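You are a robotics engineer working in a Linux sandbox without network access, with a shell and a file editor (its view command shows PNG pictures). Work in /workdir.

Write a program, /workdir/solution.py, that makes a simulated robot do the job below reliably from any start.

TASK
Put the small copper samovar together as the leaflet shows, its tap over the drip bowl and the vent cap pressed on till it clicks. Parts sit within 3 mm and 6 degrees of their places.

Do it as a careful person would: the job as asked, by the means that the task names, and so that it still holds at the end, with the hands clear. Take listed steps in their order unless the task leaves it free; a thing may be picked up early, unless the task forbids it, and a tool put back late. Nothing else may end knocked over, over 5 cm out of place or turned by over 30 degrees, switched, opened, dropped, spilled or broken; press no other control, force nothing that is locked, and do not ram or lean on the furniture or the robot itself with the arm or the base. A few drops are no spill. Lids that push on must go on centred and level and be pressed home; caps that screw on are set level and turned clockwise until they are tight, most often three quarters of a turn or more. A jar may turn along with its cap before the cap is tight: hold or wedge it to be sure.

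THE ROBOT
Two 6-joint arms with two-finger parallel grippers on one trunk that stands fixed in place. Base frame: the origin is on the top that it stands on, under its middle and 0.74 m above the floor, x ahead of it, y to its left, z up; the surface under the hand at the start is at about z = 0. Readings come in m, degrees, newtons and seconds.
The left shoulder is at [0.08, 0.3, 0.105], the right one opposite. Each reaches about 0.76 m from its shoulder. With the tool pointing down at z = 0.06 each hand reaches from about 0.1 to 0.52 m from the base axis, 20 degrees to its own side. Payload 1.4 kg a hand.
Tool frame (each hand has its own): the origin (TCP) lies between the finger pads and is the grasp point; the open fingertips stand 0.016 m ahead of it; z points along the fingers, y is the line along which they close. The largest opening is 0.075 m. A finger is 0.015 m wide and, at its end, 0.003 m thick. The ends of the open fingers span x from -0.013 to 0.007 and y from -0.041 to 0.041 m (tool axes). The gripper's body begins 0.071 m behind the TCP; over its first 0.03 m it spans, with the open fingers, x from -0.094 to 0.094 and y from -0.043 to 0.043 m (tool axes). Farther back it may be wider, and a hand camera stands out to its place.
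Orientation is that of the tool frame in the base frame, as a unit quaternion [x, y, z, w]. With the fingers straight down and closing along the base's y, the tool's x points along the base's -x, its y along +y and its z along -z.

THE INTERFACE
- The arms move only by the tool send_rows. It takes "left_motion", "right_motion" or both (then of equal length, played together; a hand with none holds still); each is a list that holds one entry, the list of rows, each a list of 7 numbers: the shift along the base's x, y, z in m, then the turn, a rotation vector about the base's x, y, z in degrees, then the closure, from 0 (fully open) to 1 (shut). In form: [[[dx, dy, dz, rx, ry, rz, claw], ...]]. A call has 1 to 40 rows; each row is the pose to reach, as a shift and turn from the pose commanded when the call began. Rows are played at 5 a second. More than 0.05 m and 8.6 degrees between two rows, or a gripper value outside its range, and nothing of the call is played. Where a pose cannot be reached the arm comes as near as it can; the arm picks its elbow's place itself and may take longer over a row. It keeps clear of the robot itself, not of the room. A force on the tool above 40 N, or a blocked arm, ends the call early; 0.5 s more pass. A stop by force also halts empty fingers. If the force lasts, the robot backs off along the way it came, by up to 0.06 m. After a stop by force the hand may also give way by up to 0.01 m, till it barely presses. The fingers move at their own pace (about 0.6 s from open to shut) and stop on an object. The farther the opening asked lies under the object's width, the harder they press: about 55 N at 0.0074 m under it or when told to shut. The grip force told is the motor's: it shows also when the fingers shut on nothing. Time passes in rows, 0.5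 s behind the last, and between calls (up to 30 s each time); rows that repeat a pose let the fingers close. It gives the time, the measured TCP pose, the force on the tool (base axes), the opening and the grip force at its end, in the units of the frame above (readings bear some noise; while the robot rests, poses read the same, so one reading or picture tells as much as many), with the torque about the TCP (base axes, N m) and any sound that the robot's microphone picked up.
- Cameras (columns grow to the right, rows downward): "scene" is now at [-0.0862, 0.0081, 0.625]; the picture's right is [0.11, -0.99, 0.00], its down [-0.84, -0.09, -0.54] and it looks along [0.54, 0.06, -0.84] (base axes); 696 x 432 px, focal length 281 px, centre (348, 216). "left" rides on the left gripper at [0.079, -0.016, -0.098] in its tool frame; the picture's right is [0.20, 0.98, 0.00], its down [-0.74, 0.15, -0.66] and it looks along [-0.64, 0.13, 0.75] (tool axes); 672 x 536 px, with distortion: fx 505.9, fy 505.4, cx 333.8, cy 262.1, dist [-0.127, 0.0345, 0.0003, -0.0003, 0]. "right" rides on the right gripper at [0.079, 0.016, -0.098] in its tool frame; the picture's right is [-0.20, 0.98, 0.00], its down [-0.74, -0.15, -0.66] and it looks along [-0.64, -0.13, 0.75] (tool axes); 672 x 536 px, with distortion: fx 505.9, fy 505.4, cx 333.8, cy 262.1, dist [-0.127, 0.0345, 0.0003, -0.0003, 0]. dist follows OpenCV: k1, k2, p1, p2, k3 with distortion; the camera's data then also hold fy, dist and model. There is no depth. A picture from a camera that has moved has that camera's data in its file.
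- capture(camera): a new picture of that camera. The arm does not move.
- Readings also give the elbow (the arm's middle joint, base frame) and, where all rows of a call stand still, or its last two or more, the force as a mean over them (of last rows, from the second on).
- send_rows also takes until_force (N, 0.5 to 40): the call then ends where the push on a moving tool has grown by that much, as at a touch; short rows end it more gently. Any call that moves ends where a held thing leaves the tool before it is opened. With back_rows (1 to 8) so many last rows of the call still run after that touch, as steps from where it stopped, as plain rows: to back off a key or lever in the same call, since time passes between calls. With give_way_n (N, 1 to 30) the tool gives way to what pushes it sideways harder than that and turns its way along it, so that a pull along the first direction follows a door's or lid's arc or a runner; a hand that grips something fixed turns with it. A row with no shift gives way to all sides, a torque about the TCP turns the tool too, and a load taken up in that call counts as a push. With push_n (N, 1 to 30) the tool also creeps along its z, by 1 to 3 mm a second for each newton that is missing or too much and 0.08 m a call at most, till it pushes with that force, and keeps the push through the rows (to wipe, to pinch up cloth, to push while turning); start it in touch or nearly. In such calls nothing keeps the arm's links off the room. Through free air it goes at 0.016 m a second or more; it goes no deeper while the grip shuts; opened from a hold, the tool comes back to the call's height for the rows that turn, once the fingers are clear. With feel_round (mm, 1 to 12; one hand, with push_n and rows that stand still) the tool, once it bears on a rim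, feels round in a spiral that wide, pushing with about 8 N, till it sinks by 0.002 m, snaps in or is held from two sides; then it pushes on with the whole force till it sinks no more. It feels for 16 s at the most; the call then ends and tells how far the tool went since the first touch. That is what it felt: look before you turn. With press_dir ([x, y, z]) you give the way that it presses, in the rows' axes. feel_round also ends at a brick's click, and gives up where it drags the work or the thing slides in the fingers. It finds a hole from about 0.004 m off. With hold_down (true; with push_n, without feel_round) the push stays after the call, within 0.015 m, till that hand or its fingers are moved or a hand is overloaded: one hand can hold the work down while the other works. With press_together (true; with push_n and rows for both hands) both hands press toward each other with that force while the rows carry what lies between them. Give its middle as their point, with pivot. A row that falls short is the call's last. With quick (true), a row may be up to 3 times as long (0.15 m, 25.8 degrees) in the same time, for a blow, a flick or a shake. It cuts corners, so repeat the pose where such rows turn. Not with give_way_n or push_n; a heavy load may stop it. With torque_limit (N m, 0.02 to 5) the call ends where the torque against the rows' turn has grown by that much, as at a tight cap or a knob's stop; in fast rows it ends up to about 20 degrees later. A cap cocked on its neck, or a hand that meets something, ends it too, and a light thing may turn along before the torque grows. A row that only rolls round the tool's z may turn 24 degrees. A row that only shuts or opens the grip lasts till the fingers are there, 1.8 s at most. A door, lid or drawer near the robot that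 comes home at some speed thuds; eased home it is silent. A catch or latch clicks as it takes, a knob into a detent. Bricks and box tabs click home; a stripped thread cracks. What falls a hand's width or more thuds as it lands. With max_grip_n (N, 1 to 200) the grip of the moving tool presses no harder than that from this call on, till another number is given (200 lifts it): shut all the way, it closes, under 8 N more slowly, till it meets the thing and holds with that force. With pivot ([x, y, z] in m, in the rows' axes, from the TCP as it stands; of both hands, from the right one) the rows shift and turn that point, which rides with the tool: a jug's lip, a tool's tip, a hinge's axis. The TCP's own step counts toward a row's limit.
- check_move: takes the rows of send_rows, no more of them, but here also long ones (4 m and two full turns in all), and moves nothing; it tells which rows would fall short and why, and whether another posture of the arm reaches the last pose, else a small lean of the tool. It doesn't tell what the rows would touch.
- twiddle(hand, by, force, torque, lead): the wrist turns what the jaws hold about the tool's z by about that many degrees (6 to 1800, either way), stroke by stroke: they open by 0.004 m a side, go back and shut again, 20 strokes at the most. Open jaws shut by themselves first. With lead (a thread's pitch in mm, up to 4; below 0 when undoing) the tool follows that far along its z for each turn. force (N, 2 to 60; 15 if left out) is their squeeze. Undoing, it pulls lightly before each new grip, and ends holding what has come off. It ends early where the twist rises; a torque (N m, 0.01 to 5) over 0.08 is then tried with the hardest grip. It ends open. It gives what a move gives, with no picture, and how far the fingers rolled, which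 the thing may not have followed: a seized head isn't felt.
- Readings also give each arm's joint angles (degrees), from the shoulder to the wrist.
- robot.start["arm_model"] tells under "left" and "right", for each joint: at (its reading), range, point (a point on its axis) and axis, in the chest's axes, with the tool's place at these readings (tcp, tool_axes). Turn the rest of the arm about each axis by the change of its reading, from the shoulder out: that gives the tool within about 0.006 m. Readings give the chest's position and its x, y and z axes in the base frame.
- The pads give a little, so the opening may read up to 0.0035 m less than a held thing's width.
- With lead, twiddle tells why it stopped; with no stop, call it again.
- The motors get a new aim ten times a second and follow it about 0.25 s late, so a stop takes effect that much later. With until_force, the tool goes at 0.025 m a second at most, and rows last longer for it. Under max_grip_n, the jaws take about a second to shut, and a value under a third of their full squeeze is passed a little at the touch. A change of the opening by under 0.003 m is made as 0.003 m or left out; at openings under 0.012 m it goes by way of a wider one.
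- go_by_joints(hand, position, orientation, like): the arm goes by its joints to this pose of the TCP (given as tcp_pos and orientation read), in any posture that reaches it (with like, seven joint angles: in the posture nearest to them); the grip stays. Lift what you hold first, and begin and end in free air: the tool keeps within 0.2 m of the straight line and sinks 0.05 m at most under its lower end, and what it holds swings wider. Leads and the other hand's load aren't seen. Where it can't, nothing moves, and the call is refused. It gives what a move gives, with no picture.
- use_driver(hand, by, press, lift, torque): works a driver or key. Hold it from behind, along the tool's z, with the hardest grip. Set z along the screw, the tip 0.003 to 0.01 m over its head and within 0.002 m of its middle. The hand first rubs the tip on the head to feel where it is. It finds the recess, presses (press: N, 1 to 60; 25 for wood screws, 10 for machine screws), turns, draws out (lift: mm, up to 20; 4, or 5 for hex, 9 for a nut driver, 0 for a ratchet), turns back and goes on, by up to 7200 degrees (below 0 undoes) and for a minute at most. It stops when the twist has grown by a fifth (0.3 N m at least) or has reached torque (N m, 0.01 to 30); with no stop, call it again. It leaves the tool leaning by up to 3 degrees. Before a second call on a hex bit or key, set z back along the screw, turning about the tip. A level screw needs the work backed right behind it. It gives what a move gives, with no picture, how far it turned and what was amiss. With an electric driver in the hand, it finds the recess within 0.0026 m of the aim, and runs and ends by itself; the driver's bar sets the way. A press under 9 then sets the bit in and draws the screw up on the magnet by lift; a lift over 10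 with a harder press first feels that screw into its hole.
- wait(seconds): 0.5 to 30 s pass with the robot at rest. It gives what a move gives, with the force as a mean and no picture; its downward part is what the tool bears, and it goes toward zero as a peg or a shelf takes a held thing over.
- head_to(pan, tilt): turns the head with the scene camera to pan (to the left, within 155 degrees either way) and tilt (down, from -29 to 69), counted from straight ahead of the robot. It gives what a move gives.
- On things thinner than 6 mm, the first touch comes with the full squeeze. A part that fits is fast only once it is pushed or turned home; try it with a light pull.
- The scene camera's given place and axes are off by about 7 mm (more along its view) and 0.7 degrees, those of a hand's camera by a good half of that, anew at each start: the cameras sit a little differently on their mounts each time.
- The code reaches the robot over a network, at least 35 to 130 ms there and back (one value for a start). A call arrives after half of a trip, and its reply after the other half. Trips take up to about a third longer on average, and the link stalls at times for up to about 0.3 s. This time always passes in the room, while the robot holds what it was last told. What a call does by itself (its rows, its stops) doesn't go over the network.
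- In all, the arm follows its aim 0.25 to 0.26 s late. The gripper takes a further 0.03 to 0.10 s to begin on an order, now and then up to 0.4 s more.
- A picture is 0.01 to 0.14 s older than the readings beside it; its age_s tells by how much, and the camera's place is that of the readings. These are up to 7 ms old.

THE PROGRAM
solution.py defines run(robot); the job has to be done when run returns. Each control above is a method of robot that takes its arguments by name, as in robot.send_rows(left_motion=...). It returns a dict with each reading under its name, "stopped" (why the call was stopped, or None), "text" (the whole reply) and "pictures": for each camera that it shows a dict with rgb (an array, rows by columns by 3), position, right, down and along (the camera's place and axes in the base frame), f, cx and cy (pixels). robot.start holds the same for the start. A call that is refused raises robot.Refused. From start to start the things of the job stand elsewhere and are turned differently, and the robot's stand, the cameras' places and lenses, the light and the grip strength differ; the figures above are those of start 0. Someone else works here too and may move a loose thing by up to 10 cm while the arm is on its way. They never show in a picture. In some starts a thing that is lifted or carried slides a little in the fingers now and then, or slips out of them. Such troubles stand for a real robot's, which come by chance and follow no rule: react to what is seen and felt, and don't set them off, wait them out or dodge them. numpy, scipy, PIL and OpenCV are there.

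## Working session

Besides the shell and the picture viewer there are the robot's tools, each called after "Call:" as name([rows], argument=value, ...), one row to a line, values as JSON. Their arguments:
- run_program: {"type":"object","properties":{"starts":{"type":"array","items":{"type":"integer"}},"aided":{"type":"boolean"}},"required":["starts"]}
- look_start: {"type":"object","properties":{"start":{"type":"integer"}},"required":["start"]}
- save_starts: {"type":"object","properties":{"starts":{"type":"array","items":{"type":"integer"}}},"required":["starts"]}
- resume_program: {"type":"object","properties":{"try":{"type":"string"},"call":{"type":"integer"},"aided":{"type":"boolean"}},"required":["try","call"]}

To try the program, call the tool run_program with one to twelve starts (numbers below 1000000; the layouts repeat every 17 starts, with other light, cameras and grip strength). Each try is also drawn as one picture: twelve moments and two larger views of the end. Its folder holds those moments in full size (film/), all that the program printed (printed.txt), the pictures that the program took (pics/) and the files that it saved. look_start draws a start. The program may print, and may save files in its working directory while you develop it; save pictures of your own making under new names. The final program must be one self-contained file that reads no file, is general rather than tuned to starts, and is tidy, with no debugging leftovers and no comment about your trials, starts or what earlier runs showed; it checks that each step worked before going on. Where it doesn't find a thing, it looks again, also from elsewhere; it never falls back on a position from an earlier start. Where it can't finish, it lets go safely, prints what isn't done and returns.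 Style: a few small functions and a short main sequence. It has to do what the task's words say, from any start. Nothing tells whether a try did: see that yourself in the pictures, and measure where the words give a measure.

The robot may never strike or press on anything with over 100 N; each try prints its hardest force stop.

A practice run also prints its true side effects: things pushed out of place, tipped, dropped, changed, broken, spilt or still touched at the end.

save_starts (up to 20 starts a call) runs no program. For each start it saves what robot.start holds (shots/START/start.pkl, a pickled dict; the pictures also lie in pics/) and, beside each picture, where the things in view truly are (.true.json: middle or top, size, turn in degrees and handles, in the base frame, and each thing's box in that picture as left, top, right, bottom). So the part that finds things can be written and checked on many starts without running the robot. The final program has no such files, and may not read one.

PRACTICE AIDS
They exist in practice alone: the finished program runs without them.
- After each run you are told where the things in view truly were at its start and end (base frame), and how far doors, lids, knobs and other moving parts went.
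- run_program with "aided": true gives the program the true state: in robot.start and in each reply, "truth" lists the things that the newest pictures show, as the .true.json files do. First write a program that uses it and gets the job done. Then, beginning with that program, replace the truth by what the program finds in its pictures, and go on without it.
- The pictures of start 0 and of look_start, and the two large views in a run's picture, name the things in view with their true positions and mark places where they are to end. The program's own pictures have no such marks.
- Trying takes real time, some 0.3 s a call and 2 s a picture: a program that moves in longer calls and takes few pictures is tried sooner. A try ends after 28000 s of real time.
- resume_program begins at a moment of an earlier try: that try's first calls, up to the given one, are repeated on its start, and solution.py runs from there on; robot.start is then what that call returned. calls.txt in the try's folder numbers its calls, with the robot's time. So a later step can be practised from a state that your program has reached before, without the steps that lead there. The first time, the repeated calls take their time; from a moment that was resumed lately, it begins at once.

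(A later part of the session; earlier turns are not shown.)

```bash
cd /workdir && cat src/5_belief.py src/6_plan.py
```

```text
# ---------------------------------------------------------------- knowing where things are

class Belief:
    """A Kalman filter over the cameras' errors and the parts' poses."""
    FOUND, HELD, GONE = .4, .33, .25

    def __init__(self, eyes, parts):
        self.eyes, self.parts = eyes, parts
        self.cov = block_diag(*[member.doubt for member in eyes + parts])
        first = 0
        for member in eyes + parts:
            member.slot = slice(first, first + len(member.doubt))
            first = member.slot.stop

    def select(self, member):
        return np.eye(len(self.cov))[member.slot]

    def sway(self, thing):
        """How the pose of a tool or a part twists with the state."""
        if isinstance(thing, Arm):
            return rates(thing.tool, thing.error) @ self.select(thing)
        return self.select(thing) + (adjoint(inv(thing.T)) @ self.sway(thing.base) if thing.base else 0)

    def loosen(self, part, cov):
        self.cov[part.slot, part.slot] += cov

    def jostle(self, part, degrees):
        """All that the part sits on may have given a little."""
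        for other in part.under:
            self.loosen(other, other.stray(.1, degrees, 0, 0) if other.parent else other.stray(.5, .2, 0, 0))

    def turn_doubt(self, part):
        return self.cov[part.slot, part.slot][5, 5] ** .5

    def forget(self, part, T, cov, base=None):
        part.T, part.base, self.cov[part.slot], self.cov[:, part.slot] = T, base, 0, 0
        self.loosen(part, cov)

    def restate(self, part, T, H):
        F = np.eye(len(self.cov))
        F[part.slot] = H
        part.T, self.cov = T, F @ self.cov @ F.T

    def spot(self, eye, part, seen, cov):
        """The part lies loose at seen in the camera's frame, give or take cov."""
        H = adjoint(inv(seen)) @ rates(eye.camera, eye.error) @ self.select(eye)
        self.restate(part, eye.camera(eye.error) @ seen, H)
        self.loosen(part, cov)
        part.base = None

    def rebase(self, part, base):
        T = inv(base.where()) @ part.where() if base else part.where()
        self.restate(part, T, self.sway(part) - (adjoint(inv(T)) @ self.sway(base) if base else 0))
        part.base = base

    def correct(self, H, before, after, miss):
        """Takes in that H times the state, with covariance before, came out at miss with covariance after."""
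        gain = self.cov @ H.T @ inv(before)
        self.cov -= gain @ (before - after) @ gain.T
        self.cov = (self.cov + self.cov.T) / 2
        step = gain @ miss
        for eye in self.eyes:
            eye.error += step[eye.slot]
        for part in self.parts:
            if part.T is not None:
                part.T = part.T @ nudge(step[part.slot])

    def assume(self, part, points, axis, level, mm):
        """Those points of the part lie at that level along an axis of its base, unless the pictures deny it."""
        across = part.T[axis, :3] + 0 * points
        H, miss = np.c_[across, np.cross(points, across)] @ self.select(part), level - apply(part.T, points)[:, axis]
        S = H @ self.cov @ H.T + np.eye(len(points)) * (mm * MM) ** 2
        if fits := miss @ inv(S) @ miss < 25:
            self.correct(H, S, 0 * S, miss)
        return fits

    def wander(self, arm):
        """The drift is lost, little by little, as the posture changes."""
        kept = np.exp(-norm(arm.q - arm.q_seen) / (40 * DEG))
        drift = slice(arm.slot.start + 6, arm.slot.start + 12)
        arm.q_seen = arm.q
        arm.error[6:12] *= kept
        self.cov[drift] *= kept
        self.cov[:, drift] *= kept
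        self.cov[drift, drift] += (1 - kept ** 2) * arm.DRIFT

    def expect(self, eye, part):
        """The part's pose in the camera's frame, how that twists with the state, and its covariance."""
        guess = inv(eye.camera(eye.error)) @ part.where()
        H = self.sway(part) - adjoint(inv(guess)) @ rates(eye.camera, eye.error) @ self.select(eye)
        depth = np.r_[apply(guess, part.middle)[0] @ guess[:3, :3], 0, 0, 0] * .1 * MM / part.radius
        about = adjoint(pose(part.middle))
        blur = np.outer(depth, depth) + about @ spread(.12, .15 * MM / part.radius / DEG) @ about.T
        return guess, H, H @ self.cov @ H.T + blur

    def screens(self, eye, part):
        """What may hide the part from that camera."""
        back = inv(eye.camera(eye.error))
        screens = [(finger_solids(arm.opening) + [box((-95, 28), (-90, 90), (-72, -90))], back @ arm.tool())
                   for arm in {eye, part.base} if isinstance(arm, Arm)]
        ray = apply(back @ part.where(), part.middle)[0]
        for other in self.parts:
            if other is not part and other.known:
                at = back @ other.where()
                middle = apply(at, other.middle)[0]
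                nearest = ray * np.clip(middle @ ray / (ray @ ray), 0, 1)
                if norm(middle - nearest) < 1.3 * (other.radius + part.radius):
                    screens.append((other.solids, at))
        return screens

    def see(self, eye, part, strays=(), turns=np.eye(4)[None]):
        """Fits the part to the eye's last picture.

        Only if it fits clearly better that way, it is taken to have turned by one of the turns, and the strays
        (pairs of a part and a covariance) to have moved. For a part that the fingers feel, a fainter outline will do.
        """
        def stray():
            return sum(H[:, other.slot] @ cov @ H[:, other.slot].T for other, cov in strays)

        screens, (guess, H, S) = self.screens(eye, part), self.expect(eye, part)
        enough = self.HELD if part.held else self.FOUND
        fit = eye.view.locate(part.solids, part.middle, guess, S, screens, tries=2)
        if strays:
            far = eye.view.locate(part.solids, part.middle, guess, S + stray(), screens, turns)
            if far.score > max(fit.score + .03, enough) and far.merit > fit.merit + 6 + 30 * tilt_of(far.turn):
                fit = far
                self.restate(part, part.T @ fit.turn, adjoint(inv(fit.turn)) @ self.select(part))
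                for other, cov in strays:
                    self.loosen(other, cov)
                guess, H, S = self.expect(eye, part)
        if fit.score > enough:
            self.correct(H, S, inv(fit.told + inv(S)), twist(inv(guess) @ fit.T))
            part.missed = False
            if strays and part.folds == 1:
                self.see_turn(eye, part, screens)
        elif fit.score < self.GONE and eye.view.share(part.solids, guess, screens) > .7:
            part.missed = True
        return fit.score > enough

    def see_turn(self, eye, part, screens):
        """A turn about its axis shows only in a part's handles and knobs, so these are tried by themselves."""
        angles = np.r_[-24:25:2, 180] * DEG
        other, margin = eye.view.facing(part.solids, self.expect(eye, part)[0], screens, angles, 3 * DEG)
        if margin > 8 and abs(yaw_of(other)) > 3 * DEG:
            self.restate(part, part.T @ other, adjoint(inv(other)) @ self.select(part))
            self.loosen(part, part.stray(0, 2, 0, 0))

    def see_fingers(self, arm):
        """The fingers show where the camera sits on the hand."""
        at = shift(z=-20 * MM)
        solids = [Block(apply(inv(at), block.corners) / MM) for block in finger_solids(arm.opening)]
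        guess = inv(arm.mount @ nudge(arm.error[12:18])) @ at
        H = -adjoint(inv(guess)) @ self.select(arm)[12:18]
        S = H @ self.cov @ H.T + spread(.25, .3)
        fit = arm.view.locate(solids, np.zeros(3), guess, S, tries=8)
        if fit.score > self.FOUND:
            self.correct(H, S, inv(fit.told + inv(S)), twist(inv(guess) @ fit.T))


# ---------------------------------------------------------------- choosing grips and ways

BACK, SHARES = 65 * MM, (1, .5)
REGRIP = 6.
ASIDE, RAISED = np.array([(80, 8, 70, 75, 0, 0), (10, -35, 85, 75, 0, 0)]) * DEG
SCATTER = np.array([.3, .4, .4, .4, .15, .2])

# Indices: the share of the full way in and out that there is room for, the hand, the part's grip and its heading.
Choice = namedtuple('Choice', 'share hand grip heading')


def shortest_way(postures, free):
    """The postures by way of which the first one leads to the second; none if all ways are blocked."""
    length = norm((postures[:, None] - postures) * (2, 2, 1.5, 1, 1, .7), axis=-1) + .1

    @cache
    def blocked(a, b):
        q = np.linspace(postures[a], postures[b], int(length[a, b] / .04) + 2)
        return not (free(q[::8]).all() and free(q).all())

    while True:
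        total, onward = dijkstra(length, indices=1, return_predecessors=True)
        if np.isinf(total[0]):
            return []
        path = [0]
        while path[-1] != 1 and not blocked(path[-1], onward[path[-1]]):
            path.append(onward[path[-1]])
        if path[-1] == 1:
            return [*postures[path[1:]]]
        length[path[-1], onward[path[-1]]] = length[onward[path[-1]], path[-1]] = np.inf


class Planner:
    """Rates postures against everything that stands about."""

    def __init__(self, arms, parts):
        self.arms, self.parts, self.tray = arms, parts, None
        self.furniture, self.chance = furniture(), np.random.default_rng(0)
        self.fixed = np.vstack([cloud(TRUNK, 8 * MM)] + [apply(arm.base, cloud(PEDESTAL, 8 * MM)) for arm in arms])

    def floor(self, points):
        """The height of the tray or the table there."""
        return TRAY_FLOOR * (abs((points[..., :2] - self.tray[:2, 3]) @ self.tray[:2, :2]) < (.16, .305)).all(-1)

    def obstacles(self, without=None, later=False, mover=None, berth=.03):
        """All that stands about; if later, also the parts that will have been put on before the one left out.

        For a moving arm, the other one counts too, with a berth round it.
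        """
        points = [self.fixed, apply(self.tray, self.furniture)]
        gone = [p for p in self.parts if p is without or p.held or not p.known]
        points += [apply(p.where(), p.cloud) for p in self.parts if (p.parent if p.fast else p) not in gone]
        if later:
            points += [apply(p.home(), p.cloud) for p in self.parts[:self.parts.index(without)] if not p.seated]
        for arm in self.arms:
            if mover and arm is not mover:
                centres, radii, _ = arm.balls(arm.q, arm.opening)
                ways = unit(np.array([*product((-1., 0., 1.), repeat=3)]))
                points += [centres + np.outer(radii + berth, way) for way in ways]
                points += [apply(arm.load.where(), arm.load.cloud)] if arm.load not in (None, without) else []
        return cKDTree(np.vstack(points), balanced_tree=False)

    def room(self, arm, q, gap, tree, load=None):
        """How far the arm, and what it carries, keeps from everything in these postures, up to 30 mm."""
        centres, radii, room = arm.balls(q, gap)
        if load:
            centres = np.concatenate([centres, apply(arm.tool(q=q) @ load.T, load.sparse)], -2)
            radii = np.r_[radii, np.zeros(len(load.sparse))]
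        room = np.minimum(room, (centres[..., 2] - self.floor(centres) - radii).min(-1))
        for group in (radii < .015, radii >= .015):
            near = tree.query(centres[..., group, :], eps=.1, distance_upper_bound=.03 + radii[group].max())[0]
            room = np.minimum(room, (near - radii[group]).min(-1))
        return np.minimum(room, .03)

    def rate(self, arm, stations, gap, tree):
        """The cost of passing through each row of tool poses; infinite where one is out of reach or blocked."""
        q = arm.joints(stations)
        slack = np.minimum(q - LOW, HIGH - q).min((-1, -2))
        cost, reached = np.full(slack.shape, np.inf), (slack > 2 * DEG) & (np.ptp(q[..., 5], axis=-1) < 1)
        if reached.any():
            q = q[reached]
            room = self.room(arm, q, np.broadcast_to(gap, cost.shape)[reached, None], tree)
            sight = apply(stations[reached, 0], np.linspace((0, 0, 10 * MM), arm.mount[:3, 3], 20)[3:14])
            blind = tree.query(sight, distance_upper_bound=6 * MM)[0].min(-1) < 1
            price = (4 * MM / np.maximum(room, 1e-4)).mean(-1) + 5 * DEG / slack[reached] + 3 * blind
            price += q[:, 0, 4] ** 2 + .2 * q[:, 0, 5] ** 2
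            cost[reached] = np.where(room.min(-1) > 1.2 * MM, price, np.inf)
        return cost

    @staticmethod
    def rise(part, T, share=1):
        """How far the part goes straight up from T before it may travel."""
        near_home = norm((T - part.home())[:2, 3]) < 15 * MM
        return max(part.entry + 20 * MM if near_home else 0, share * (60 * MM - T[2, 3]), 25 * MM)

    def rate_grips(self, arm, tools, rise, gap, tree, back=BACK):
        """The cost of coming along the fingers to these tool poses and lifting from there, or the reverse."""
        tools = tools[..., None, :, :]
        stations = [tools @ shift(z=-back * np.array([0, .25, .6, 1])), shift(z=rise * np.array([.4, 1])) @ tools]
        return self.rate(arm, np.concatenate(stations, -3), gap, tree)

    def rate_pose(self, part, T, tree, gaps, share=1):
        """The cost of each hand and grip for the part at T."""
        rise = self.rise(part, T, share)
        return np.array([self.rate_grips(arm, T @ part.grips, rise, gaps, tree, share * BACK) for arm in self.arms])

    @staticmethod
    def own_fit(part):
        """What each grip costs for the part's own shape."""
        centres, radii = hand_balls(part.gaps[:, None], 0)
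        way = part.grips[..., None, :, :] @ shift(z=-BACK * np.array([0, .15, .3, .6]))
        room = (cKDTree(part.cloud).query(apply(way, centres), distance_upper_bound=.05)[0] - radii).min((-1, -2))
        cost = 2 * MM / np.clip(room, 2 * MM, 1) + part.awkward[:, None] + 2 * (part.widths > part.widths[6])
        return np.where((room > .3 * MM) & (part.widths > 0), cost, np.inf)

    def spots(self, part, tree):
        """Free places to put the part down, spread over the middle of the table, and which turns of it fit there."""
        def room(T, points):
            points = apply(T, np.r_[points, points + [0, 0, .035]])
            return np.minimum(tree.query(points, eps=.1, distance_upper_bound=.04)[0].min(-1), .04)

        grid = np.array([shift(x, y, self.floor(np.r_[x, y]))
                         for x in np.arange(.16, .51, .02) for y in np.arange(-.44, .45, .02)
                         if abs(y - self.tray[1, 3]) < .45])
        free = room(grid, cloud(part.solids[:1], 12 * MM)) - .02 * norm(grid[:, :2, 3] - (.3, 0), axis=1)
        spots = []
        for T in grid[np.argsort(-free)][:(free > 8 * MM).sum()]:
            if len(spots) < 20 and all(norm(T[:2, 3] - other[:2, 3]) > .07 for other in spots):
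                spots.append(T)
        spots = np.reshape(spots, (-1, 1, 4, 4))
        if tilt_of(part.where()) > 45 * DEG:
            spots = np.r_[spots[:10], (spots[:4] @ part.sides[::3]).reshape(-1, 1, 4, 4)]
        steady = (tilt_of(spots) < 1) | (np.arange(len(TURNS)) % (len(TURNS) // part.folds) == 0)
        return spots @ TURNS, steady & (room(spots @ TURNS, part.sparse) > 12 * MM)

    def straight_home(self, part, tree):
        """What it costs to take the part home with each hand and grip."""
        cost = self.rate_pose(part, part.home(), tree, part.widths + LET_GO)
        return np.tile(cost.reshape(2, len(part.grips), part.folds, -1).min(2), part.folds) + self.own_fit(part)

    def by_spots(self, part, tree):
        """What it costs to get the part home by way of spots: for each hand and grip, and from each of the spots."""
        fit, value, (spots, free) = self.own_fit(part), self.straight_home(part, tree), self.spots(part, tree)
        at = np.array([self.rate_pose(part, T, tree, part.gaps) for T in spots[:, 0]])
        at = np.stack([np.roll(at, -k, -1) for k in range(len(HEADINGS))], 1)
        at[~free] = np.inf
        for _ in range(2):
            rest = (at + value).min((2, 3, 4)) + REGRIP
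            roundabout = (at + rest[..., None, None, None]).min((0, 1)) + fit
            value = np.minimum(value, roundabout)
        return roundabout, spots, np.where(free, np.minimum(rest, 1e3), np.inf)

    def rate_pick(self, part, later=False):
        """The cost of each Choice for the part where it is."""
        tree = self.obstacles(part, later=later)
        return np.array([self.rate_pose(part, part.T, tree, part.gaps, share) + 4 * (share < 1) for share in SHARES])

    def in_the_way(self, part, due):
        """Whether the part lies loose on the samovar, or will be much harder to take once a wide part is on."""
        if part.seated or norm((part.T - part.home())[:3, 3]) < 15 * MM:
            return not part.seated
        if due.radius < .08:
            return False
        now, later = ((self.rate_pick(part, later) + self.own_fit(part)).min() for later in (False, True))
        return later > now + 2

    def choose_grip(self, part, keep=None):
        """How to take the part; the Choice to keep is favoured."""
        now, later = self.rate_pick(part) + part.failed, self.obstacles(part, later=True)
        if keep:
            now[keep] -= 1
        total = now + (self.straight_home(part, later) if self.is_due(part) else np.inf)
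        if total.min() > REGRIP + 3:
            total = np.minimum(total, now + self.by_spots(part, later)[0])
        if np.isinf(total.min()):
            raise Trouble(f'no grip reaches the {part.name}')
        return Choice(*np.unravel_index(total.argmin(), total.shape))

    def is_due(self, part):
        return all(other.done for other in self.parts[:self.parts.index(part)])

    def choose_push(self, part):
        """The hand, and its pose from the part's home, with which the ends of the shut fingers rest on the part."""
        heading, pitch = (grid.ravel() for grid in np.meshgrid(np.arange(-45, 46, 5) * DEG, np.arange(10, 41, 5) * DEG))
        pushes = shift(MM, 0, 2 * part.middle[2]) @ turn(Z, heading) @ turn(Y, np.pi - pitch) @ pose(-TIP)
        stations = (part.home() @ pushes)[:, None] @ shift(z=-BACK * np.array([0, .3, .6, 1]))
        cost = np.array([self.rate(arm, stations, 0., self.obstacles(part)) for arm in self.arms])
        cost += (heading ** 2 + pitch ** 2) / (20 * DEG) ** 2
        if np.isinf(cost.min()):
            raise Trouble(f'no hand can press on the {part.name}')
        hand, push = np.unravel_index(cost.argmin(), cost.shape)
        return self.arms[hand], pushes[push]

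    def choose_place(self, part, anywhere):
        """Where to take the held part: home, as a turn from its seat, or else to a spot."""
        arm, tree, home = part.base, self.obstacles(part, later=True), part.home()
        gap = arm.span + LET_GO
        cost = self.rate_grips(arm, home @ part.turns @ inv(part.T), self.rise(part, home), gap, tree)
        if self.is_due(part) and np.isfinite(cost.min()) and not anywhere:
            return part.turns[cost.argmin()], None
        _, spots, rest = self.by_spots(part, tree)
        cost = self.rate_grips(arm, shift(z=4 * MM) @ spots @ inv(part.T), 51 * MM, gap, tree) + rest
        if np.isinf(cost.min()):
            raise Trouble(f'there is no place to put the {part.name} down')
        return None, spots[np.unravel_index(cost.argmin(), cost.shape)]

    def route(self, arm, goal):
        """Postures that lead the arm to the goal posture through free air."""
        tree, gap, ends = self.obstacles(mover=arm), max(arm.gap, arm.opening), np.array([arm.q, goal])
        tight = self.room(arm, ends, gap, tree, arm.load)

        def free(q):
            along = norm(arm.tool(q=q)[:, None, :3, 3] - arm.tool(q=ends)[:, :3, 3], axis=-1)
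            need = np.minimum((np.minimum(.7 * tight, tight - MM) + .2 * along).min(1), 25 * MM)
            return self.room(arm, q, gap, tree, arm.load) > need

        line = np.linspace(*ends, 3)
        raised = np.vstack([line + np.array([0, -1, .3, 0, 0, 0]) * k * DEG for k in (6, 14, 28, 42)])
        tucked = np.c_[line[:, 0], np.tile(RAISED[1:], (3, 1))]
        for count in (0, 30, 90):
            extra = self.chance.normal(ends[0] + self.chance.random((count, 1)) * (ends[1] - ends[0]), SCATTER)
            extra = np.clip(np.r_[raised, tucked, extra], LOW + .05, HIGH - .05)
            if path := shortest_way(np.r_[ends, extra[free(extra)]], free):
                return path
        raise Trouble(f'the {arm.name} arm finds no free way')
```

```bash
cd /workdir && cat src/7_eyes.py
```

```text
# ---------------------------------------------------------------- moving about and looking

class Watch:
    """Moves the arms through free air and keeps track of the parts."""

    def __init__(self, robot):
        self.robot, self.head, self.arms = robot, Head(robot), [Arm(robot, 'left'), Arm(robot, 'right')]
        self.parts = samovar()
        self.foot = self.parts[0]
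        self.belief, self.planner = Belief([self.head, *self.arms], self.parts), Planner(self.arms, self.parts)

    @staticmethod
    def parking(arm, posture=ASIDE):
        return posture * (-arm.side, 1, 1, 1, 1, 1)

    def go(self, arm, q):
        arm.withdraw()
        if abs(arm.q - q).max() > 3 * DEG:
            arm.swing(*self.planner.route(arm, q))

    def park(self, but=None, posture=ASIDE):
        for arm in self.arms:
            if arm is not but and not arm.load:
                self.go(arm, self.parking(arm, posture))

    def travel(self, arm, q):
        self.park(but=arm)
        self.go(arm, q)

    def make_out(self, eye, part):
        """Finds how a part lies of which only the place is roughly known. Unless that is plain, its tint must show."""
        def locate(turns, degrees=0):
            cov = S + about @ spread(degrees * DEG * part.middle[2] / MM, degrees) @ about.T
            return eye.view.locate(body, part.middle, guess, cov, screens, turns, tries=10)

        (guess, _, S), screens = self.belief.expect(eye, part), self.belief.screens(eye, part)
        body, about = part.solids[:1] if part.folds == 1 else part.solids, adjoint(pose(part.middle))
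        fit = locate(part.rests)
        plain, other, margin = fit.score > .58, shift(), np.inf
        if part.lying and (lying := locate(part.sides)).merit > fit.merit + 2:
            fit = lying
        if part.fell and (tumbled := locate(part.tumbles, 7)).merit > max(fit.merit + 4, 15):
            fit = tumbled
        if part.folds == 1 and fit.score > .45:
            other, margin = eye.view.facing(part.solids, fit.T, screens)
        part.flat = False
        part.sure = (fit.score > .45 and margin > 4 and eye.view.share(part.solids, fit.T, screens) > .7
                     and (plain or Survey(eye, self.planner.tray).tinted(part, fit.T) > .25))
        if part.sure:
            self.belief.spot(eye, part, fit.T @ other, part.stray(5, 5, 5, 4))
        return part.sure

    def see(self, eye, part, keen):
        """Fits a part to the last picture; if keen, also where it may have slid, been pushed or tipped."""
        if part.held:
            pads = inv(part.T) @ shift(z=8 * MM)
            slide = adjoint(pads) @ spread(np.r_[3, .3, 3], np.r_[1, 4, 1]) @ adjoint(pads).T + part.stray(0, 3, 0, 0)
            turns = pads @ turn(Y, np.array([0, 7, -7, 15, -15, 25, -25]) * DEG) @ inv(pads)
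            return self.belief.see(eye, part, [(part, slide)], turns)
        if not part.sure and not self.make_out(eye, part):
            return False
        if not part.flat:
            seen = self.belief.see(eye, part, [(part, part.stray(4, 6, 4, 5))] * keen, part.leans)
        elif part.seated:
            strays = [(p, p.stray(0, 3, 0, 0) if p.parent else p.stray(3, 1.5, 0, 0)) for p in (part, *part.under)]
            seen = self.belief.see(eye, part, strays * keen)
        else:
            seen = self.belief.see(eye, part, [(part, part.stray(6, 8, 0, 0))] * keen)
        if seen and not part.flat and not part.base:
            floor = self.planner.floor(part.T[:, 3])
            if tilt_of(part.T) < 4 * DEG:
                part.flat = self.belief.assume(part, .1 * ring(0, 1), Z, floor, .8)
            elif part.lying and abs(part.T[2, 2]) < .5:
                self.belief.assume(part, part.middle[None], Z, floor + part.lying, .5)
        return seen

    @staticmethod
    def in_view(arm, part):
        points = apply(inv(arm.camera(arm.error)) @ part.where(), part.sparse)
        return (arm.view.shows(points) & (points[:, 2] < .45)).mean()

    def in_sight(self, arm, part):
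        """Whether enough of the part should show in the hand's last picture."""
        return arm.view.share(part.solids, self.belief.expect(arm, part)[0], self.belief.screens(arm, part)) > .6

    def look(self, arm, *keen):
        """Takes a picture and fits the parts that it shows, the best known first. Gives those that were found."""
        arm.picture()
        self.belief.wander(arm)
        shown = [part for part in self.parts if part.known
                 and (part in keen or part is arm.load or self.in_view(arm, part) > (.5 if part.sure else .9))]
        shown.sort(key=lambda part: np.trace(self.belief.expect(arm, part)[2][:3, :3]) / part.radius)
        return [part for part in shown if self.see(arm, part, part in keen)]

    def viewpoints(self, arm, target, radius, count):
        """Postures from which the hand's camera sees a ball: a near one, then others as unlike as can be.

        Close views from above are taken if there are enough of them.
        """
        tree, screens = self.planner.obstacles(mover=arm), self.planner.obstacles(mover=arm, berth=0)
        draws = self.planner.chance.uniform((-1, 0, -1.4, .19, .1), (1, 1.2, 1.4, .37, .4), (3600, 5))
        swing, pitch, roll, far, aside = draws.T
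        way, close, far = target - arm.base[:3, 3], (far < .28) & (pitch < .8), far + .6 * radius
        R = turn(Z, np.arctan2(way[1], way[0]) + swing) @ turn(Y, np.pi - pitch) @ turn(Z, roll)
        aimed = arm.mount @ shift(0, -np.minimum(aside * far, .48 * far - .7 * radius), far)
        tools = pose(target) @ R @ pose(-aimed[:, :3, 3])
        ray = unit((tools @ arm.mount)[:, None, :3, 3] - target)
        clear = screens.query(target + ray * np.linspace(radius + .02, .18, 14)[:, None], distance_upper_bound=.007)
        q = arm.joints(tools)
        good = (np.minimum(q - LOW, HIGH - q).min(1) > 6 * DEG) & (tools[:, 2, 3] > .1) & np.isinf(clear[0]).all(1)
        good[good] = self.planner.room(arm, q[good], WIDEST + .04, tree) >= .03
        q = q[good & close if (good & close).sum() >= 15 else good]
        chosen = list(norm(q - arm.q, axis=1).argsort()[:min(count, 1)])
        while len(chosen) < min(count, len(q)):
            chosen.append(norm(q[:, None] - q[chosen], axis=-1).min(1).argmax())
        return q[chosen]

    def visit(self, target, radius, count):
        """Takes each free hand, the nearer first, to that many viewpoints."""
        for arm in sorted(self.arms, key=lambda arm: norm(arm.tool()[:3, 3] - target)):
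            if not arm.load:
                self.park(but=arm)
                for q in self.viewpoints(arm, target, radius, count):
                    with suppress(Trouble):
                        self.go(arm, q)
                        yield arm

    def inspect(self, part, *also):
        """Looks at the part from one side after another until it is seen. Gives all that are then seen."""
        for arm in self.visit(*part.bounds(), 2):
            if part in (seen := self.look(arm, part, *also)):
                return seen
        return []

    def guess(self, eye, parts):
        """Gives each of the parts, the largest first, the likeliest place in the last picture that is still free."""
        survey, greys = Survey(eye, self.planner.tray), ('pale', 'dark', 'blue')
        survey.cover(self.planner.fixed, 18 * MM, greys)
        for arm in self.arms:
            survey.cover(apply(arm.frames(arm.q)[0], np.linspace((0, 0, 0), (0, 0, .26), 9)), .07, greys)
            if eye is self.head:
                survey.cover(*arm.balls(arm.q, arm.opening)[:2], greys)
        for part in self.parts:
            if part.known and part not in parts:
                survey.cover(apply(part.where(), part.cloud), 4 * MM)
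        for part in sorted(reversed(parts), key=lambda part: -round(part.radius, 3)):
            self.lose(part)
            places = []
            for score, at in survey.blobs(part, 5):
                if all(norm((at - decoy)[:2]) > 15 * MM for decoy in part.decoys):
                    T = survey.back @ shift(*at[:2], self.planner.floor(at))
                    if part.radius > .02:
                        cov = part.stray(part.mark[1] / MM / 5 + 1, 0, 3, .7) + spread(0, .01)
                        fit = eye.view.locate(part.solids[:1], part.middle, T, cov, tries=2)
                        score, T = score + 3 * fit.score, fit.T
                    places.append((score, T))
            if places:
                T = max(places, key=lambda place: place[0])[1]
                other = eye.view.facing(part.solids, T, [])[0] if part.folds == 1 else shift()
                self.belief.forget(part, upright(inv(survey.back) @ T @ other), part.stray(8, 3, 3, 2))
                survey.cover(apply(part.T, part.cloud), 6 * MM)

    def search(self, posture=ASIDE):
        """Looks over the table with the scene camera. The parts that are known show how that camera sits."""
        self.park(posture=posture)
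        self.head.picture()
        for part in self.parts:
            if part.sure and not part.held and part.radius > .02:
                pushed = [(self.foot, self.foot.stray(30, 8, 0, 0))] if part.seated and part.radius > .05 else []
                self.belief.see(self.head, part, pushed)
        if not any(part.seated for part in self.parts[1:]) and not any(arm.load for arm in self.arms):
            self.planner.tray = Survey(self.head).tray
        self.guess(self.head, [part for part in self.parts if not part.sure])

    def sweep(self, part):
        """Looks for the part over one place after another with the hands' cameras."""
        for x, y in product((.15, .5, .33), self.planner.tray[1, 3] + np.arange(-2, 3) * .2):
            if arm := next(self.visit(np.array([x, y, 0]), .07, 1), None):
                self.look(arm)
                yield self.guess(arm, [part])

    def find(self, part):
        """Takes one likely place after another, until a hand's camera sees the part there."""
        part.decoys = []
        if part.sure and part.lying:
            self.belief.forget(part, pose(part.bounds()[0] - part.middle), part.stray(4, 3, 3, 2))
            part.sure = False
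        for _ in chain([None], map(self.search, (ASIDE, RAISED, RAISED, ASIDE)), self.sweep(part)):
            if part.T is not None:
                if self.inspect(part):
                    return
                part.decoys += [part.where()[:3, 3]] * (not part.sure)
                self.lose(part)
        raise Trouble(f'the {part.name} is nowhere to be seen')

    def lose(self, part):
        self.belief.forget(part, None, part.doubt)
        part.sure = part.missed = part.flat = False

    def fallen(self, part):
        """A part that has left the fingers is first looked for under them."""
        at = part.bounds()[0]
        self.belief.forget(part, shift(*at[:2], self.planner.floor(at)), part.stray(15, 3, 4, 2))
        part.sure, part.missed, part.fell = False, True, True

    def keep_track(self):
        """Finds the loose parts that a picture did not show where they should be, so that no arm runs into them."""
        for part in self.parts[1:]:
            if part.missed and not part.base and not any(arm.load for arm in self.arms):
                with suppress(Trouble):
                    self.find(part)

    def get_ready(self):
        """Finds the parts; looks at the foot from several sides show how each arm lies off its readings."""
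        for arm in self.arms:
            arm.swing(np.array([0, -18, 92, 76, 0, 0]) * DEG, self.parking(arm))
            arm.picture()
            self.belief.see_fingers(arm)
        self.robot.head_to(pan=0, tilt=58)
        self.search()
        if self.foot.T is None or not self.see(self.head, self.foot, True):
            self.find(self.foot)
        for arm in self.arms:
            for q in self.viewpoints(arm, *self.foot.bounds(), 5):
                with suppress(Trouble):
                    self.travel(arm, q)
                    self.look(arm, self.foot)
        self.search()
        for part in self.parts:
            if not part.sure:
                with suppress(Trouble):
                    self.find(part)
        self.search()
```

```bash
cd /workdir && cat src/8_job.py src/9_main.py; cat dev/x_drop.py dev/tail.py dev/tgrip.py dev/drops.py
```

```text
# ---------------------------------------------------------------- taking and putting

def apart(A, B):
    """How far two poses are apart, with a radian counted as 0.1 m."""
    return norm(twist(inv(A) @ B) * np.r_[1, 1, 1, .1, .1, .1])


class Job(Watch):
    def approach(self, part):
        """Brings a hand before the part, looking again until the part is where the grip was planned for."""
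        choice = self.planner.choose_grip(part)
        for _ in range(4):
            arm, grip, share = self.arms[choice.hand], part.grips[choice.grip, choice.heading], SHARES[choice.share]
            before = grip @ shift(z=-share * BACK)
            arm.withdraw()
            arm.gap, arm.span = part.gaps[choice.heading], part.widths[choice.heading]
            self.travel(arm, arm.joints(part.where() @ before))
            if part not in self.look(arm, part):
                self.find(part)
            planned, choice = choice, self.planner.choose_grip(part, keep=choice)
            if choice != planned:
                part.failed[planned[1:]] += 2
            elif apart(arm.tool(), part.where() @ before) < .02:
                part.failed[choice.hand, :, (choice.heading + np.arange(-1, 2)) % len(HEADINGS)] += 1.5
                return arm, grip, share
        raise Trouble(f'the {part.name} does not stay where it was seen')

    def pick(self, part):
        arm, grip, share = self.approach(part)
        arm.way_out, planned = arm.tool(), part.where()
        arm.steer(part.where() @ grip @ shift(z=-28 * MM))
        if part not in self.look(arm, part) and self.in_sight(arm, part) or apart(planned, part.where()) > .012:
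            raise Trouble(f'the {part.name} is not where it was')
        arm.steer(part.where() @ grip @ shift(z=-8 * MM), step=.01)
        for _ in range(3):
            miss = (part.where() @ grip - arm.tool())[:3, 3]
            if norm(miss) > .9 * MM:
                arm.move(miss, step=.01)
        arm.grip(0)
        if not arm.holds():
            raise Trouble(f'the fingers missed the {part.name}')
        arm.way_out = shift(z=self.planner.rise(part, part.where(), share)) @ arm.tool()
        self.take(arm, part)
        arm.withdraw()
        self.check_held(part)
        part.failed[:] = 0

    def take(self, arm, part):
        """The pads draw the part's axis to their middle."""
        self.belief.rebase(part, arm)
        arm.load, part.flat = part, False
        pads = adjoint(inv(part.T) @ shift(z=8 * MM))
        self.belief.loosen(part, pads @ spread(np.r_[.7, 2, .7], np.r_[2, 1.5, 1]) @ pads.T + part.stray(0, 2, 0, 0))
        z = apply(inv(part.T), np.array([0, 0, 8 * MM]))[0, 2]
        self.belief.assume(part, np.array([[0, 0, z], [0, 0, z + .02]] + [[0, .02, z]] * int(arm.span < .01)), Y, 0, .2)

    def check_held(self, part, *under):
        """Looks how the part lies in the fingers, and over what. What that hand can't see, the other one looks at."""
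        seen = self.look(part.base, part, *under)
        if not {part, *under} <= set(seen):
            seen += self.inspect(part, *under)
            self.park()
        if part not in seen:
            raise Trouble(f'the {part.name} does not show in the fingers')
        if under and not any(other.seated for other in seen):
            part.base.withdraw()
            self.search()
            raise Trouble('the samovar is not where it was')

    @staticmethod
    def hover(arm, miss):
        """Moves the hand until miss gives nothing sideways and little downward."""
        for _ in range(5):
            if norm(miss()[:2]) > .5 * MM or miss()[2] < -2 * MM:
                arm.move(miss() * [1, 1, miss()[2] < 0], step=.01)

    def line_up(self, part, goal, entry, *under):
        """Brings the held part down to just over the place that goal gives."""
        def descend(height):
            if apart(planned, goal() @ inv(part.T)) > .012:
                raise Trouble(f'the {part.name} or its place has shifted')
            arm.steer(shift(z=entry + height) @ goal() @ inv(part.T), step=.01)

        arm, planned = part.base, goal() @ inv(part.T)
        self.look(arm, part, *under)
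        arm.way_out = arm.tool()
        descend(13 * MM)
        self.check_held(part, *under)
        descend(7 * MM)
        self.hover(arm, lambda: (shift(z=entry + 3 * MM) @ goal() - part.where())[:3, 3])

    @staticmethod
    def lower(arm, miss, give=4 * MM):
        """Moves the hand straight down until miss gives nothing, or till it bears on something."""
        blocked = 0
        while blocked < give and (before := miss())[2] < -.3 * MM:
            step = np.clip(-before[2], 2 * MM, 5 * MM)
            arm.move(np.r_[.6 * before[:2], -step], step=.003)
            blocked = max(0, blocked + step - 1.2 * (miss() - before)[2])

    def let_go(self, arm, home):
        """Hands the weight over, opens and draws back. At home the part is seated, until a picture tells otherwise."""
        part, arm.load = arm.load, None
        self.belief.rebase(part, part.parent if home else None)
        if home:
            self.belief.forget(part, pose(part.seat) @ turn(Z, yaw_of(part.T)), part.stray(.6, 4, .3, .3), part.parent)
            self.belief.jostle(part, .7)
        else:
            self.belief.loosen(part, part.stray(1.5, 2, 2, 2))
        arm.way_out = arm.tool() @ shift(z=-BACK)
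        if part.weight:
            arm.bear_on(np.array([0, 0, -part.weight]))
        arm.grip(arm.span + LET_GO)
        arm.withdraw()

    def put(self, part, anywhere=False):
        """Takes the held part home, or if this grip can't, to a spot from which another can."""
        arm, (turned, spot) = part.base, self.planner.choose_place(part, anywhere)
        home = spot is None

        def goal():
            """Leaning fingers leave a part a hair ahead, and the play of the stack must not add up."""
            T = part.home() @ turned if home else spot
            inward = np.clip(.6 * (self.foot.T - T)[:3, 3], -.8 * MM, .8 * MM) * (home and not part.seat[:2].any())
            return pose((inward + (T @ inv(part.T))[:3, :3] @ (.3 * MM, 0, -MM)) * (1, 1, 0)) @ T

        self.travel(arm, arm.joints(shift(z=self.planner.rise(part, goal())) @ goal() @ inv(part.T)))
        self.line_up(part, goal, part.entry * home, *[part.parent] * home)
        arm.sounds = ''
        self.lower(arm, lambda: (goal() - part.where())[:3, 3])
        if home and (part.where() - goal())[2, 3] > 3.5 * MM:
            raise Trouble(f'the {part.name} met something on the way in')
        self.let_go(arm, home)
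        if home:
            self.verify(arm, part)
        elif part not in self.look(arm, part):
            self.find(part)

    def press(self, part):
        """Presses on the part with the shut fingers, then looks whether what it sits on has stayed put."""
        arm, push = self.planner.choose_push(part)
        arm.withdraw()
        arm.gap, arm.sounds = 0, ''
        self.travel(arm, arm.joints(part.home() @ push @ shift(z=-BACK)))
        self.look(arm, part, part.parent)
        arm.way_out = arm.tool()
        arm.steer(shift(z=15 * MM) @ part.home() @ push)
        self.look(arm, part, part.parent)
        self.belief.jostle(part, 2.5)
        self.push_down(arm, apply(part.home() @ push, TIP)[0], -part.home()[:3, 0])
        arm.withdraw()
        self.verify(arm, part)
        self.inspect(part.parent)

    def push_down(self, arm, point, inward):
        """Sets the fingers' TIP on the point and pushes ever harder till it snaps; a little inward, so nothing tips."""
        def miss():
            return point - apply(arm.tool(), TIP)[0]

        self.hover(arm, lambda: miss() + (0, 0, 5 * MM))
        aims = [arm.aim]
        self.lower(arm, miss, give=2.5 * MM)
        while 'snap' not in arm.sounds and len(aims) < 16 and arm.reply[arm.name + '_contact_force'][2] < 32:
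            aims.append(arm.aim)
            arm.bear_on(2.5 * (.08 * inward - (0, 0, 1)), TIP, miss() * (.7, .7, 0))
        arm.play(aims[::-1])

    @staticmethod
    def misfit(part):
        """How far the part is off its place, as a share of what will just do."""
        miss = min((twist(inv(part.home() @ other) @ part.where()) for other in part.turns), key=lambda m: abs(m[5]))
        return max(norm(miss[:3]) / (3 * MM), norm(miss[3:5]) / (4 * DEG),
                   abs(miss[5]) / (5 * DEG) * (part.folds < len(HEADINGS)))

    def verify(self, arm, part):
        """Looks whether the part sits on its place; if not, it counts as loose again."""
        if part.snap and 'snap' in arm.sounds:
            part.seat[2], part.snap, part.fast, part.flat = part.seat[2] - part.snap, 0, True, True
            return self.belief.forget(part, pose(part.seat), part.stray(.2, 0, .2, .2), part.parent)
        seen = part in self.look(arm, part)
        if not seen or self.in_view(arm, part) < .8 or self.misfit(part) > .5:
            seen = self.inspect(part)
        views = self.visit(*part.bounds(), 3)
        while seen and self.belief.turn_doubt(part) > .8 * DEG and (arm := next(views, None)):
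            self.look(arm, part)
        part.flat = bool(seen) and self.misfit(part) < .75
        if not part.flat:
            self.belief.rebase(part, None)
            raise Trouble(f'the {part.name} does not sit on its place')

    def recover(self):
        """Gets the hands out of tight places after a mishap, and empty fingers out of their camera's view."""
        for arm in self.arms:
            if arm.load and not arm.holds():
                self.fallen(arm.load)
                arm.load = None
            if not arm.load and arm.gap == 0 and arm.opening > 3 * MM:
                arm.grip(arm.span + TAKE)
            arm.withdraw()
            if not arm.load and arm.gap == 0:
                arm.grip(arm.span)

    def move(self, part, until):
        """Picks and puts the part until the condition holds, trying again after mishaps."""
        for attempt in range(12):
            try:
                self.recover()
                self.keep_track()
                if part.T is None or attempt % 4 == 3:
                    (self.inspect if part.base else self.find)(part)
                if not part.held and until():
                    return
                if part.seated:
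                    self.press(part)
                else:
                    if not part.held:
                        self.pick(part)
                    self.put(part)
            except Trouble as trouble:
                print(f'Trying again: {trouble}.')
        raise Trouble(f'the {part.name} could not be put in its place')

    def put_on(self, part):
        for other in self.parts[:self.parts.index(part):-1]:
            if other.known:
                self.move(other, until=lambda: not self.planner.in_the_way(other, part))
        self.move(part, until=lambda: part.done)

    def look_over(self):
        """Looks at the tank and the teapot with both hands."""
        for arm, part in product(self.arms, (self.parts[3], self.parts[-3])):
            for q in self.viewpoints(arm, *part.bounds(), 1):
                with suppress(Trouble):
                    self.travel(arm, q)
                    self.look(arm, *[p for p in self.parts if p.folds < len(HEADINGS) and self.in_view(arm, p) > .5])

    def audit(self):
        """What has come off its place counts as loose again, with all that sits over it."""
        for i, part in enumerate(self.parts):
            if part.parent and part.seated and not part.fast and self.misfit(part) > .85:
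                print(f'Going back: the {part.name} has come off its place.')
                for other in [part] if part.seat[:2].any() else self.parts[:i - 1:-1]:
                    if other.seated and not other.fast:
                        self.belief.rebase(other, None)
                        other.flat = False

    def undone(self):
        return [part for part in self.parts if not part.done]

    def finish(self):
        """Sets down what is still held, and gets the hands clear."""
        with suppress(Trouble):
            self.recover()
        for arm in self.arms:
            with suppress(Trouble):
                if arm.load:
                    self.put(arm.load, anywhere=True)
            with suppress(Trouble):
                if arm.load:
                    arm.move(np.array([0, 0, -5 * MM]))
                    self.lower(arm, lambda: arm.load.where()[:3, 3] * (0, 0, -1))
                    self.let_go(arm, False)
        with suppress(Trouble):
            self.park()


def run(robot):
    job = Job(robot)
    try:
        job.get_ready()
        for _ in range(3 * len(job.parts)):
            if job.undone():
                job.put_on(job.undone()[0])
                if not job.undone():
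                    job.look_over()
                job.audit()
    except Trouble as trouble:
        print(f'Stopped: {trouble}.')
    job.finish()
    left = ', '.join(part.name for part in job.undone())
    print(f'Not in place: {left}.' if left else 'The samovar is put together.')

DROPS, RNG = {}, np.random.default_rng(5)
WANT = {'vent cap': 4, 'tap key': 3, 'teapot lid': 3, 'tank': 1, 'lid': 1}
_swing, _keep = Arm.swing, Spy.keep
def swing(self, *postures):
    part = self.load
    if part and DROPS.get(part.name, 0) < WANT.get(part.name, 2):
        DROPS[part.name] = DROPS.get(part.name, 0) + 1
        rng = np.random.default_rng(int(self.reading[0, 3] * 1e6) % 9973)
        if rng.random() < .45:
            way = np.linspace(self.q, postures[0], 60); P = self.frames(way)[3][:, :3, 3]
            ok = (norm((P - P[0])[:, :2], axis=1) < rng.uniform(.02, .1)) & (P[:, 2] - P[0, 2] < .04)
            _swing(self, way[max(1, np.argmin(np.r_[ok, False]) - 1)])
        note('drop', part=part.name, at=part.where())
        self.grip(self.span + 5 * MM); self.grip(0)
        raise Trouble('dropped ' + part.name)
    _swing(self, *postures)
Arm.swing = swing
def keep(s, name, kw, r):
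    _keep(s, name, kw, r)
    if CALLS[0] > 1000: raise RuntimeError('enough')
Spy.keep = keep
_move = Job.move
def move(self, part, until):
    try: _move(self, part, until)
    except Trouble:
        if DROPS.get(part.name) != WANT.get(part.name, 2): raise
        WANT[part.name] = 0; _move(self, part, until)
Job.move = move
_print2 = print
def print(*a):
    if 'dropped' in str(a[0]): note('print', text=a[0])
    else: _print2(*a)


# ================= development only
import pickle, time, traceback
LOG = []
NAMES = dict(zip(['samovar foot', 'iron grate', 'brass drip bowl', 'copper samovar tank', 'brass tap key', 'copper samovar lid', 'brass vent cap', 'brass crown', 'small white teapot', 'steel tea infuser', 'small teapot lid'],
                 ['foot', 'grate', 'drip bowl', 'tank', 'tap key', 'lid', 'vent cap', 'crown', 'teapot', 'infuser', 'teapot lid']))
TRUTH = {}
CALLS = [0]
def true_pose(t):
    T = turn(Z, (t['yaw'] + 90) * DEG)
    T[:3, 3] = np.array(t['centre']) - T[:3, 0] * {'samovar foot': -.040, 'copper samovar tank': -.0255}.get(t['name'], 0)
    T[2, 3] = t['foot_top_z'][0]
    return T
class Spy:
    def __init__(s, robot):
        s.robot, s.start, s.Refused = robot, robot.start, robot.Refused
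        s.keep('start', {}, robot.start)
    def keep(s, name, kw, r):
        for t in r.get('truth') or []: TRUTH[NAMES.get(t['name'], t['name'])] = t
        slim = {k: v for k, v in r.items() if k != 'pictures'}
        slim['pictures'] = {c: {k: (v if k != 'rgb' else cv2.imencode('.png', np.asarray(v))[1]) for k, v in p.items()} for c, p in (r.get('pictures') or {}).items()}
        LOG.append(('call', CALLS[0], name, kw, slim))
    def __getattr__(s, name):
        def call(**kw):
            r = getattr(s.robot, name)(**kw); CALLS[0] += 1
            s.keep(name, kw, r); return r
        return call
def note(tag, **kw): LOG.append(('note', CALLS[0], tag, kw))
def fmt(v, n=1): return '[' + ' '.join('%.*f' % (n, x) for x in np.ravel(v)) + ']'
_locate, _see, _facing = View.locate, Belief.see, View.facing
FITS = []
def locate(self, *a, **k):
    r = _locate(self, *a, **k); FITS.append((r, a[2], a[3])); return r
View.locate = locate
def facing(self, *a):
    r = _facing(self, *a); note('facing', margin=round(float(r[1]), 1), yaw=round(float(yaw_of(r[0]) / DEG))); return r
View.facing = facing
def note_see(self, eye, part, ok, fit, **kw):
    screens = [(n, T) for s, T in self.screens(eye, part) for n in [([p.name for p in self.parts if p.solids is s] + ['hand'])[0]]]
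    note('see', eye=getattr(eye, 'name', 'scene'), part=part.name, ok=ok, fit=tuple(fit), guess=FITS[0][1], S=FITS[0][2], held=part.held, seated=part.seated, where=part.where(), T=part.T,
         camera=eye.camera(eye.error), q=getattr(eye, 'q', None), error=eye.error.copy(), opening=getattr(eye, 'opening', 0), screens=screens, truth=TRUTH.get(part.name),
         mount=getattr(eye, 'mount', None), scores=[(f[0].score, f[0].merit) for f in FITS], **kw)
def see(self, eye, part, *a, **k):
    del FITS[:]; ok = _see(self, eye, part, *a, **k); f, far = FITS[0][0], FITS[-1][0]
    moved = far.score > max(f.score + .03, self.HELD if part.held else self.FOUND) and far.merit > f.merit + 6 + 30 * tilt_of(far.turn)
    note_see(self, eye, part, ok, far if moved else f, moved='MOVED' if moved else '')
    return ok
Belief.see = see
_make_out = Watch.make_out
def make_out(self, eye, part):
    del FITS[:]; ok = _make_out(self, eye, part); note_see(self.belief, eye, part, ok, FITS[0][0], moved='MAKEOUT'); return ok
Watch.make_out = make_out
def trace(cls, name):
    old = getattr(cls, name)
    def new(self, *a, **k):
        note('>' + name, part=getattr(a[0], 'name', None) if a else None, held=a[0].load.name if a and getattr(a[0], 'load', None) else None, args=[x for x in a[1:] if isinstance(x, (bool, np.bool_))])
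        r = old(self, *a, **k)
        note('<' + name, poses={p.name: p.where() for p in self.parts if p.T is not None}, result=r if isinstance(r, (bool, float, np.bool_)) else None)
        return r
    setattr(cls, name, new)
for n in ('pick', 'put', 'line_up', 'push_down', 'let_go', 'take', 'verify', 'press', 'inspect', 'find', 'search', 'look_over'): trace(Job, n)
_print = print
def print(*a):
    note('print', text=' '.join(map(str, a))); _print(CALLS[0], ' '.join(map(str, a))[:110])
_play = Arm.play
def play(self, poses, *a, **k):
    try: _play(self, poses, *a, **k)
    finally: note('play', arm=self.name, aim=self.aim, reading=self.reading, tool=self.tool(), load=self.load and self.load.where(), force=self.reply[self.name + '_contact_force'], opening=self.opening)
Arm.play = play
_run = run
def run(robot):
    t0 = time.process_time()
    try: _run(Spy(robot))
    except Exception: traceback.print_exc(file=__import__('sys').stdout)
    print('calls', CALLS[0], 'cpu %.0f' % (time.process_time() - t0), 'clock', [e[4]['clock'] for e in LOG if e[0] == 'call' and 'clock' in e[4]][-1])
    pickle.dump(LOG, open('log.pkl', 'wb'))
from mk import *
import time
run=sys.argv[1]; L=load(run); rng=np.random.default_rng(0)
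for name in sys.argv[2:]:
    call=[e[1] for e in L if e[0]=='note' and e[2]=='>pick' and e[3]['part']==name][0]
    job=job_at(run,call,L); P=job.planner; part=[p for p in job.parts if p.name==name][0]
    for a in job.arms: a.q=job.parking(a)
    at=part.T[:3,3].copy()
    for tilt in (30,55,90):
        res=''
        for az in range(0,360,45):
            R=turn(Z,az*DEG)@turn(Y,tilt*DEG)
            best=None
            for spin in rng.permutation(24):
                T=R@TURNS[spin]; low=apply(T,part.cloud)[:,2].min()
                if best is None or low>best[0]+1e-3: best=low,T
            T=best[1]; m=apply(T,part.middle)[0]; part.T=shift(at[0]-m[0],at[1]-m[1],at[2]-best[0])@T
            try: c=P.choose_grip(part); res+=' %s%+d'%('LR'[c.hand],round((np.pi-np.arctan2(part.grips[c.grip,0][0,2],part.grips[c.grip,0][2,2])%(2*np.pi))/DEG))
            except Trouble: res+='  -- '
        print(name,fmt(at*1e3,0),tilt,res,flush=True)
from lg import *
for d in sorted(sum([glob.glob('/workdir/runs/%s*'%a) for a in sys.argv[1:]],[])):
    L=load(d); print(d[-13:],L[-1][1])
    idx=[i for i,e in enumerate(L) if e[0]=='note' and e[2]=='drop' or e[0]=='call' and 'left the tool' in str(e[4].get('stopped'))]
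    for i,j in zip(idx,idx[1:]+[len(L)]):
        name=[x for x in L[:i] if x[0]=='note' and x[2]=='>pick'][-1][3]['part']
        ok=[x for x in L[i:j] if x[0]=='note' and x[2]=='see' and x[3]['part']==name and x[3]['ok'] and x[3]['eye']!='scene']
        tr=[t for x in L[i+6:j] if x[0]=='call' for t in x[4].get('truth') or [] if NAMES.get(t['name'])==name]
        take=[x[1] for x in L[i:j] if x[0]=='note' and x[2]=='>take']
        msgs=[x[3]['text'].replace('Trying again: ','').replace(name,'')[:22] for x in L[i:j] if x[0]=='note' and x[2]=='print' and 'dropped' not in x[3]['text'] and (not take or x[1]<=take[0])]
        at=L[i][3]['at'][:3,3] if L[i][0]=='note' else np.zeros(3)
        print('  ',L[i][1],name,'REAL' if L[i][0]=='call' else fmt(at*1e3,0),'->',tr and (fmt(np.array(tr[0]['centre'])*1e3,0),tr[0]['tilt']),'seen',ok and (ok[0][1]-L[i][1],round(tilt_of(ok[0][3]['where'])/DEG)),'took',take and take[0]-L[i][1],{m:msgs.count(m) for m in msgs} or '')
```

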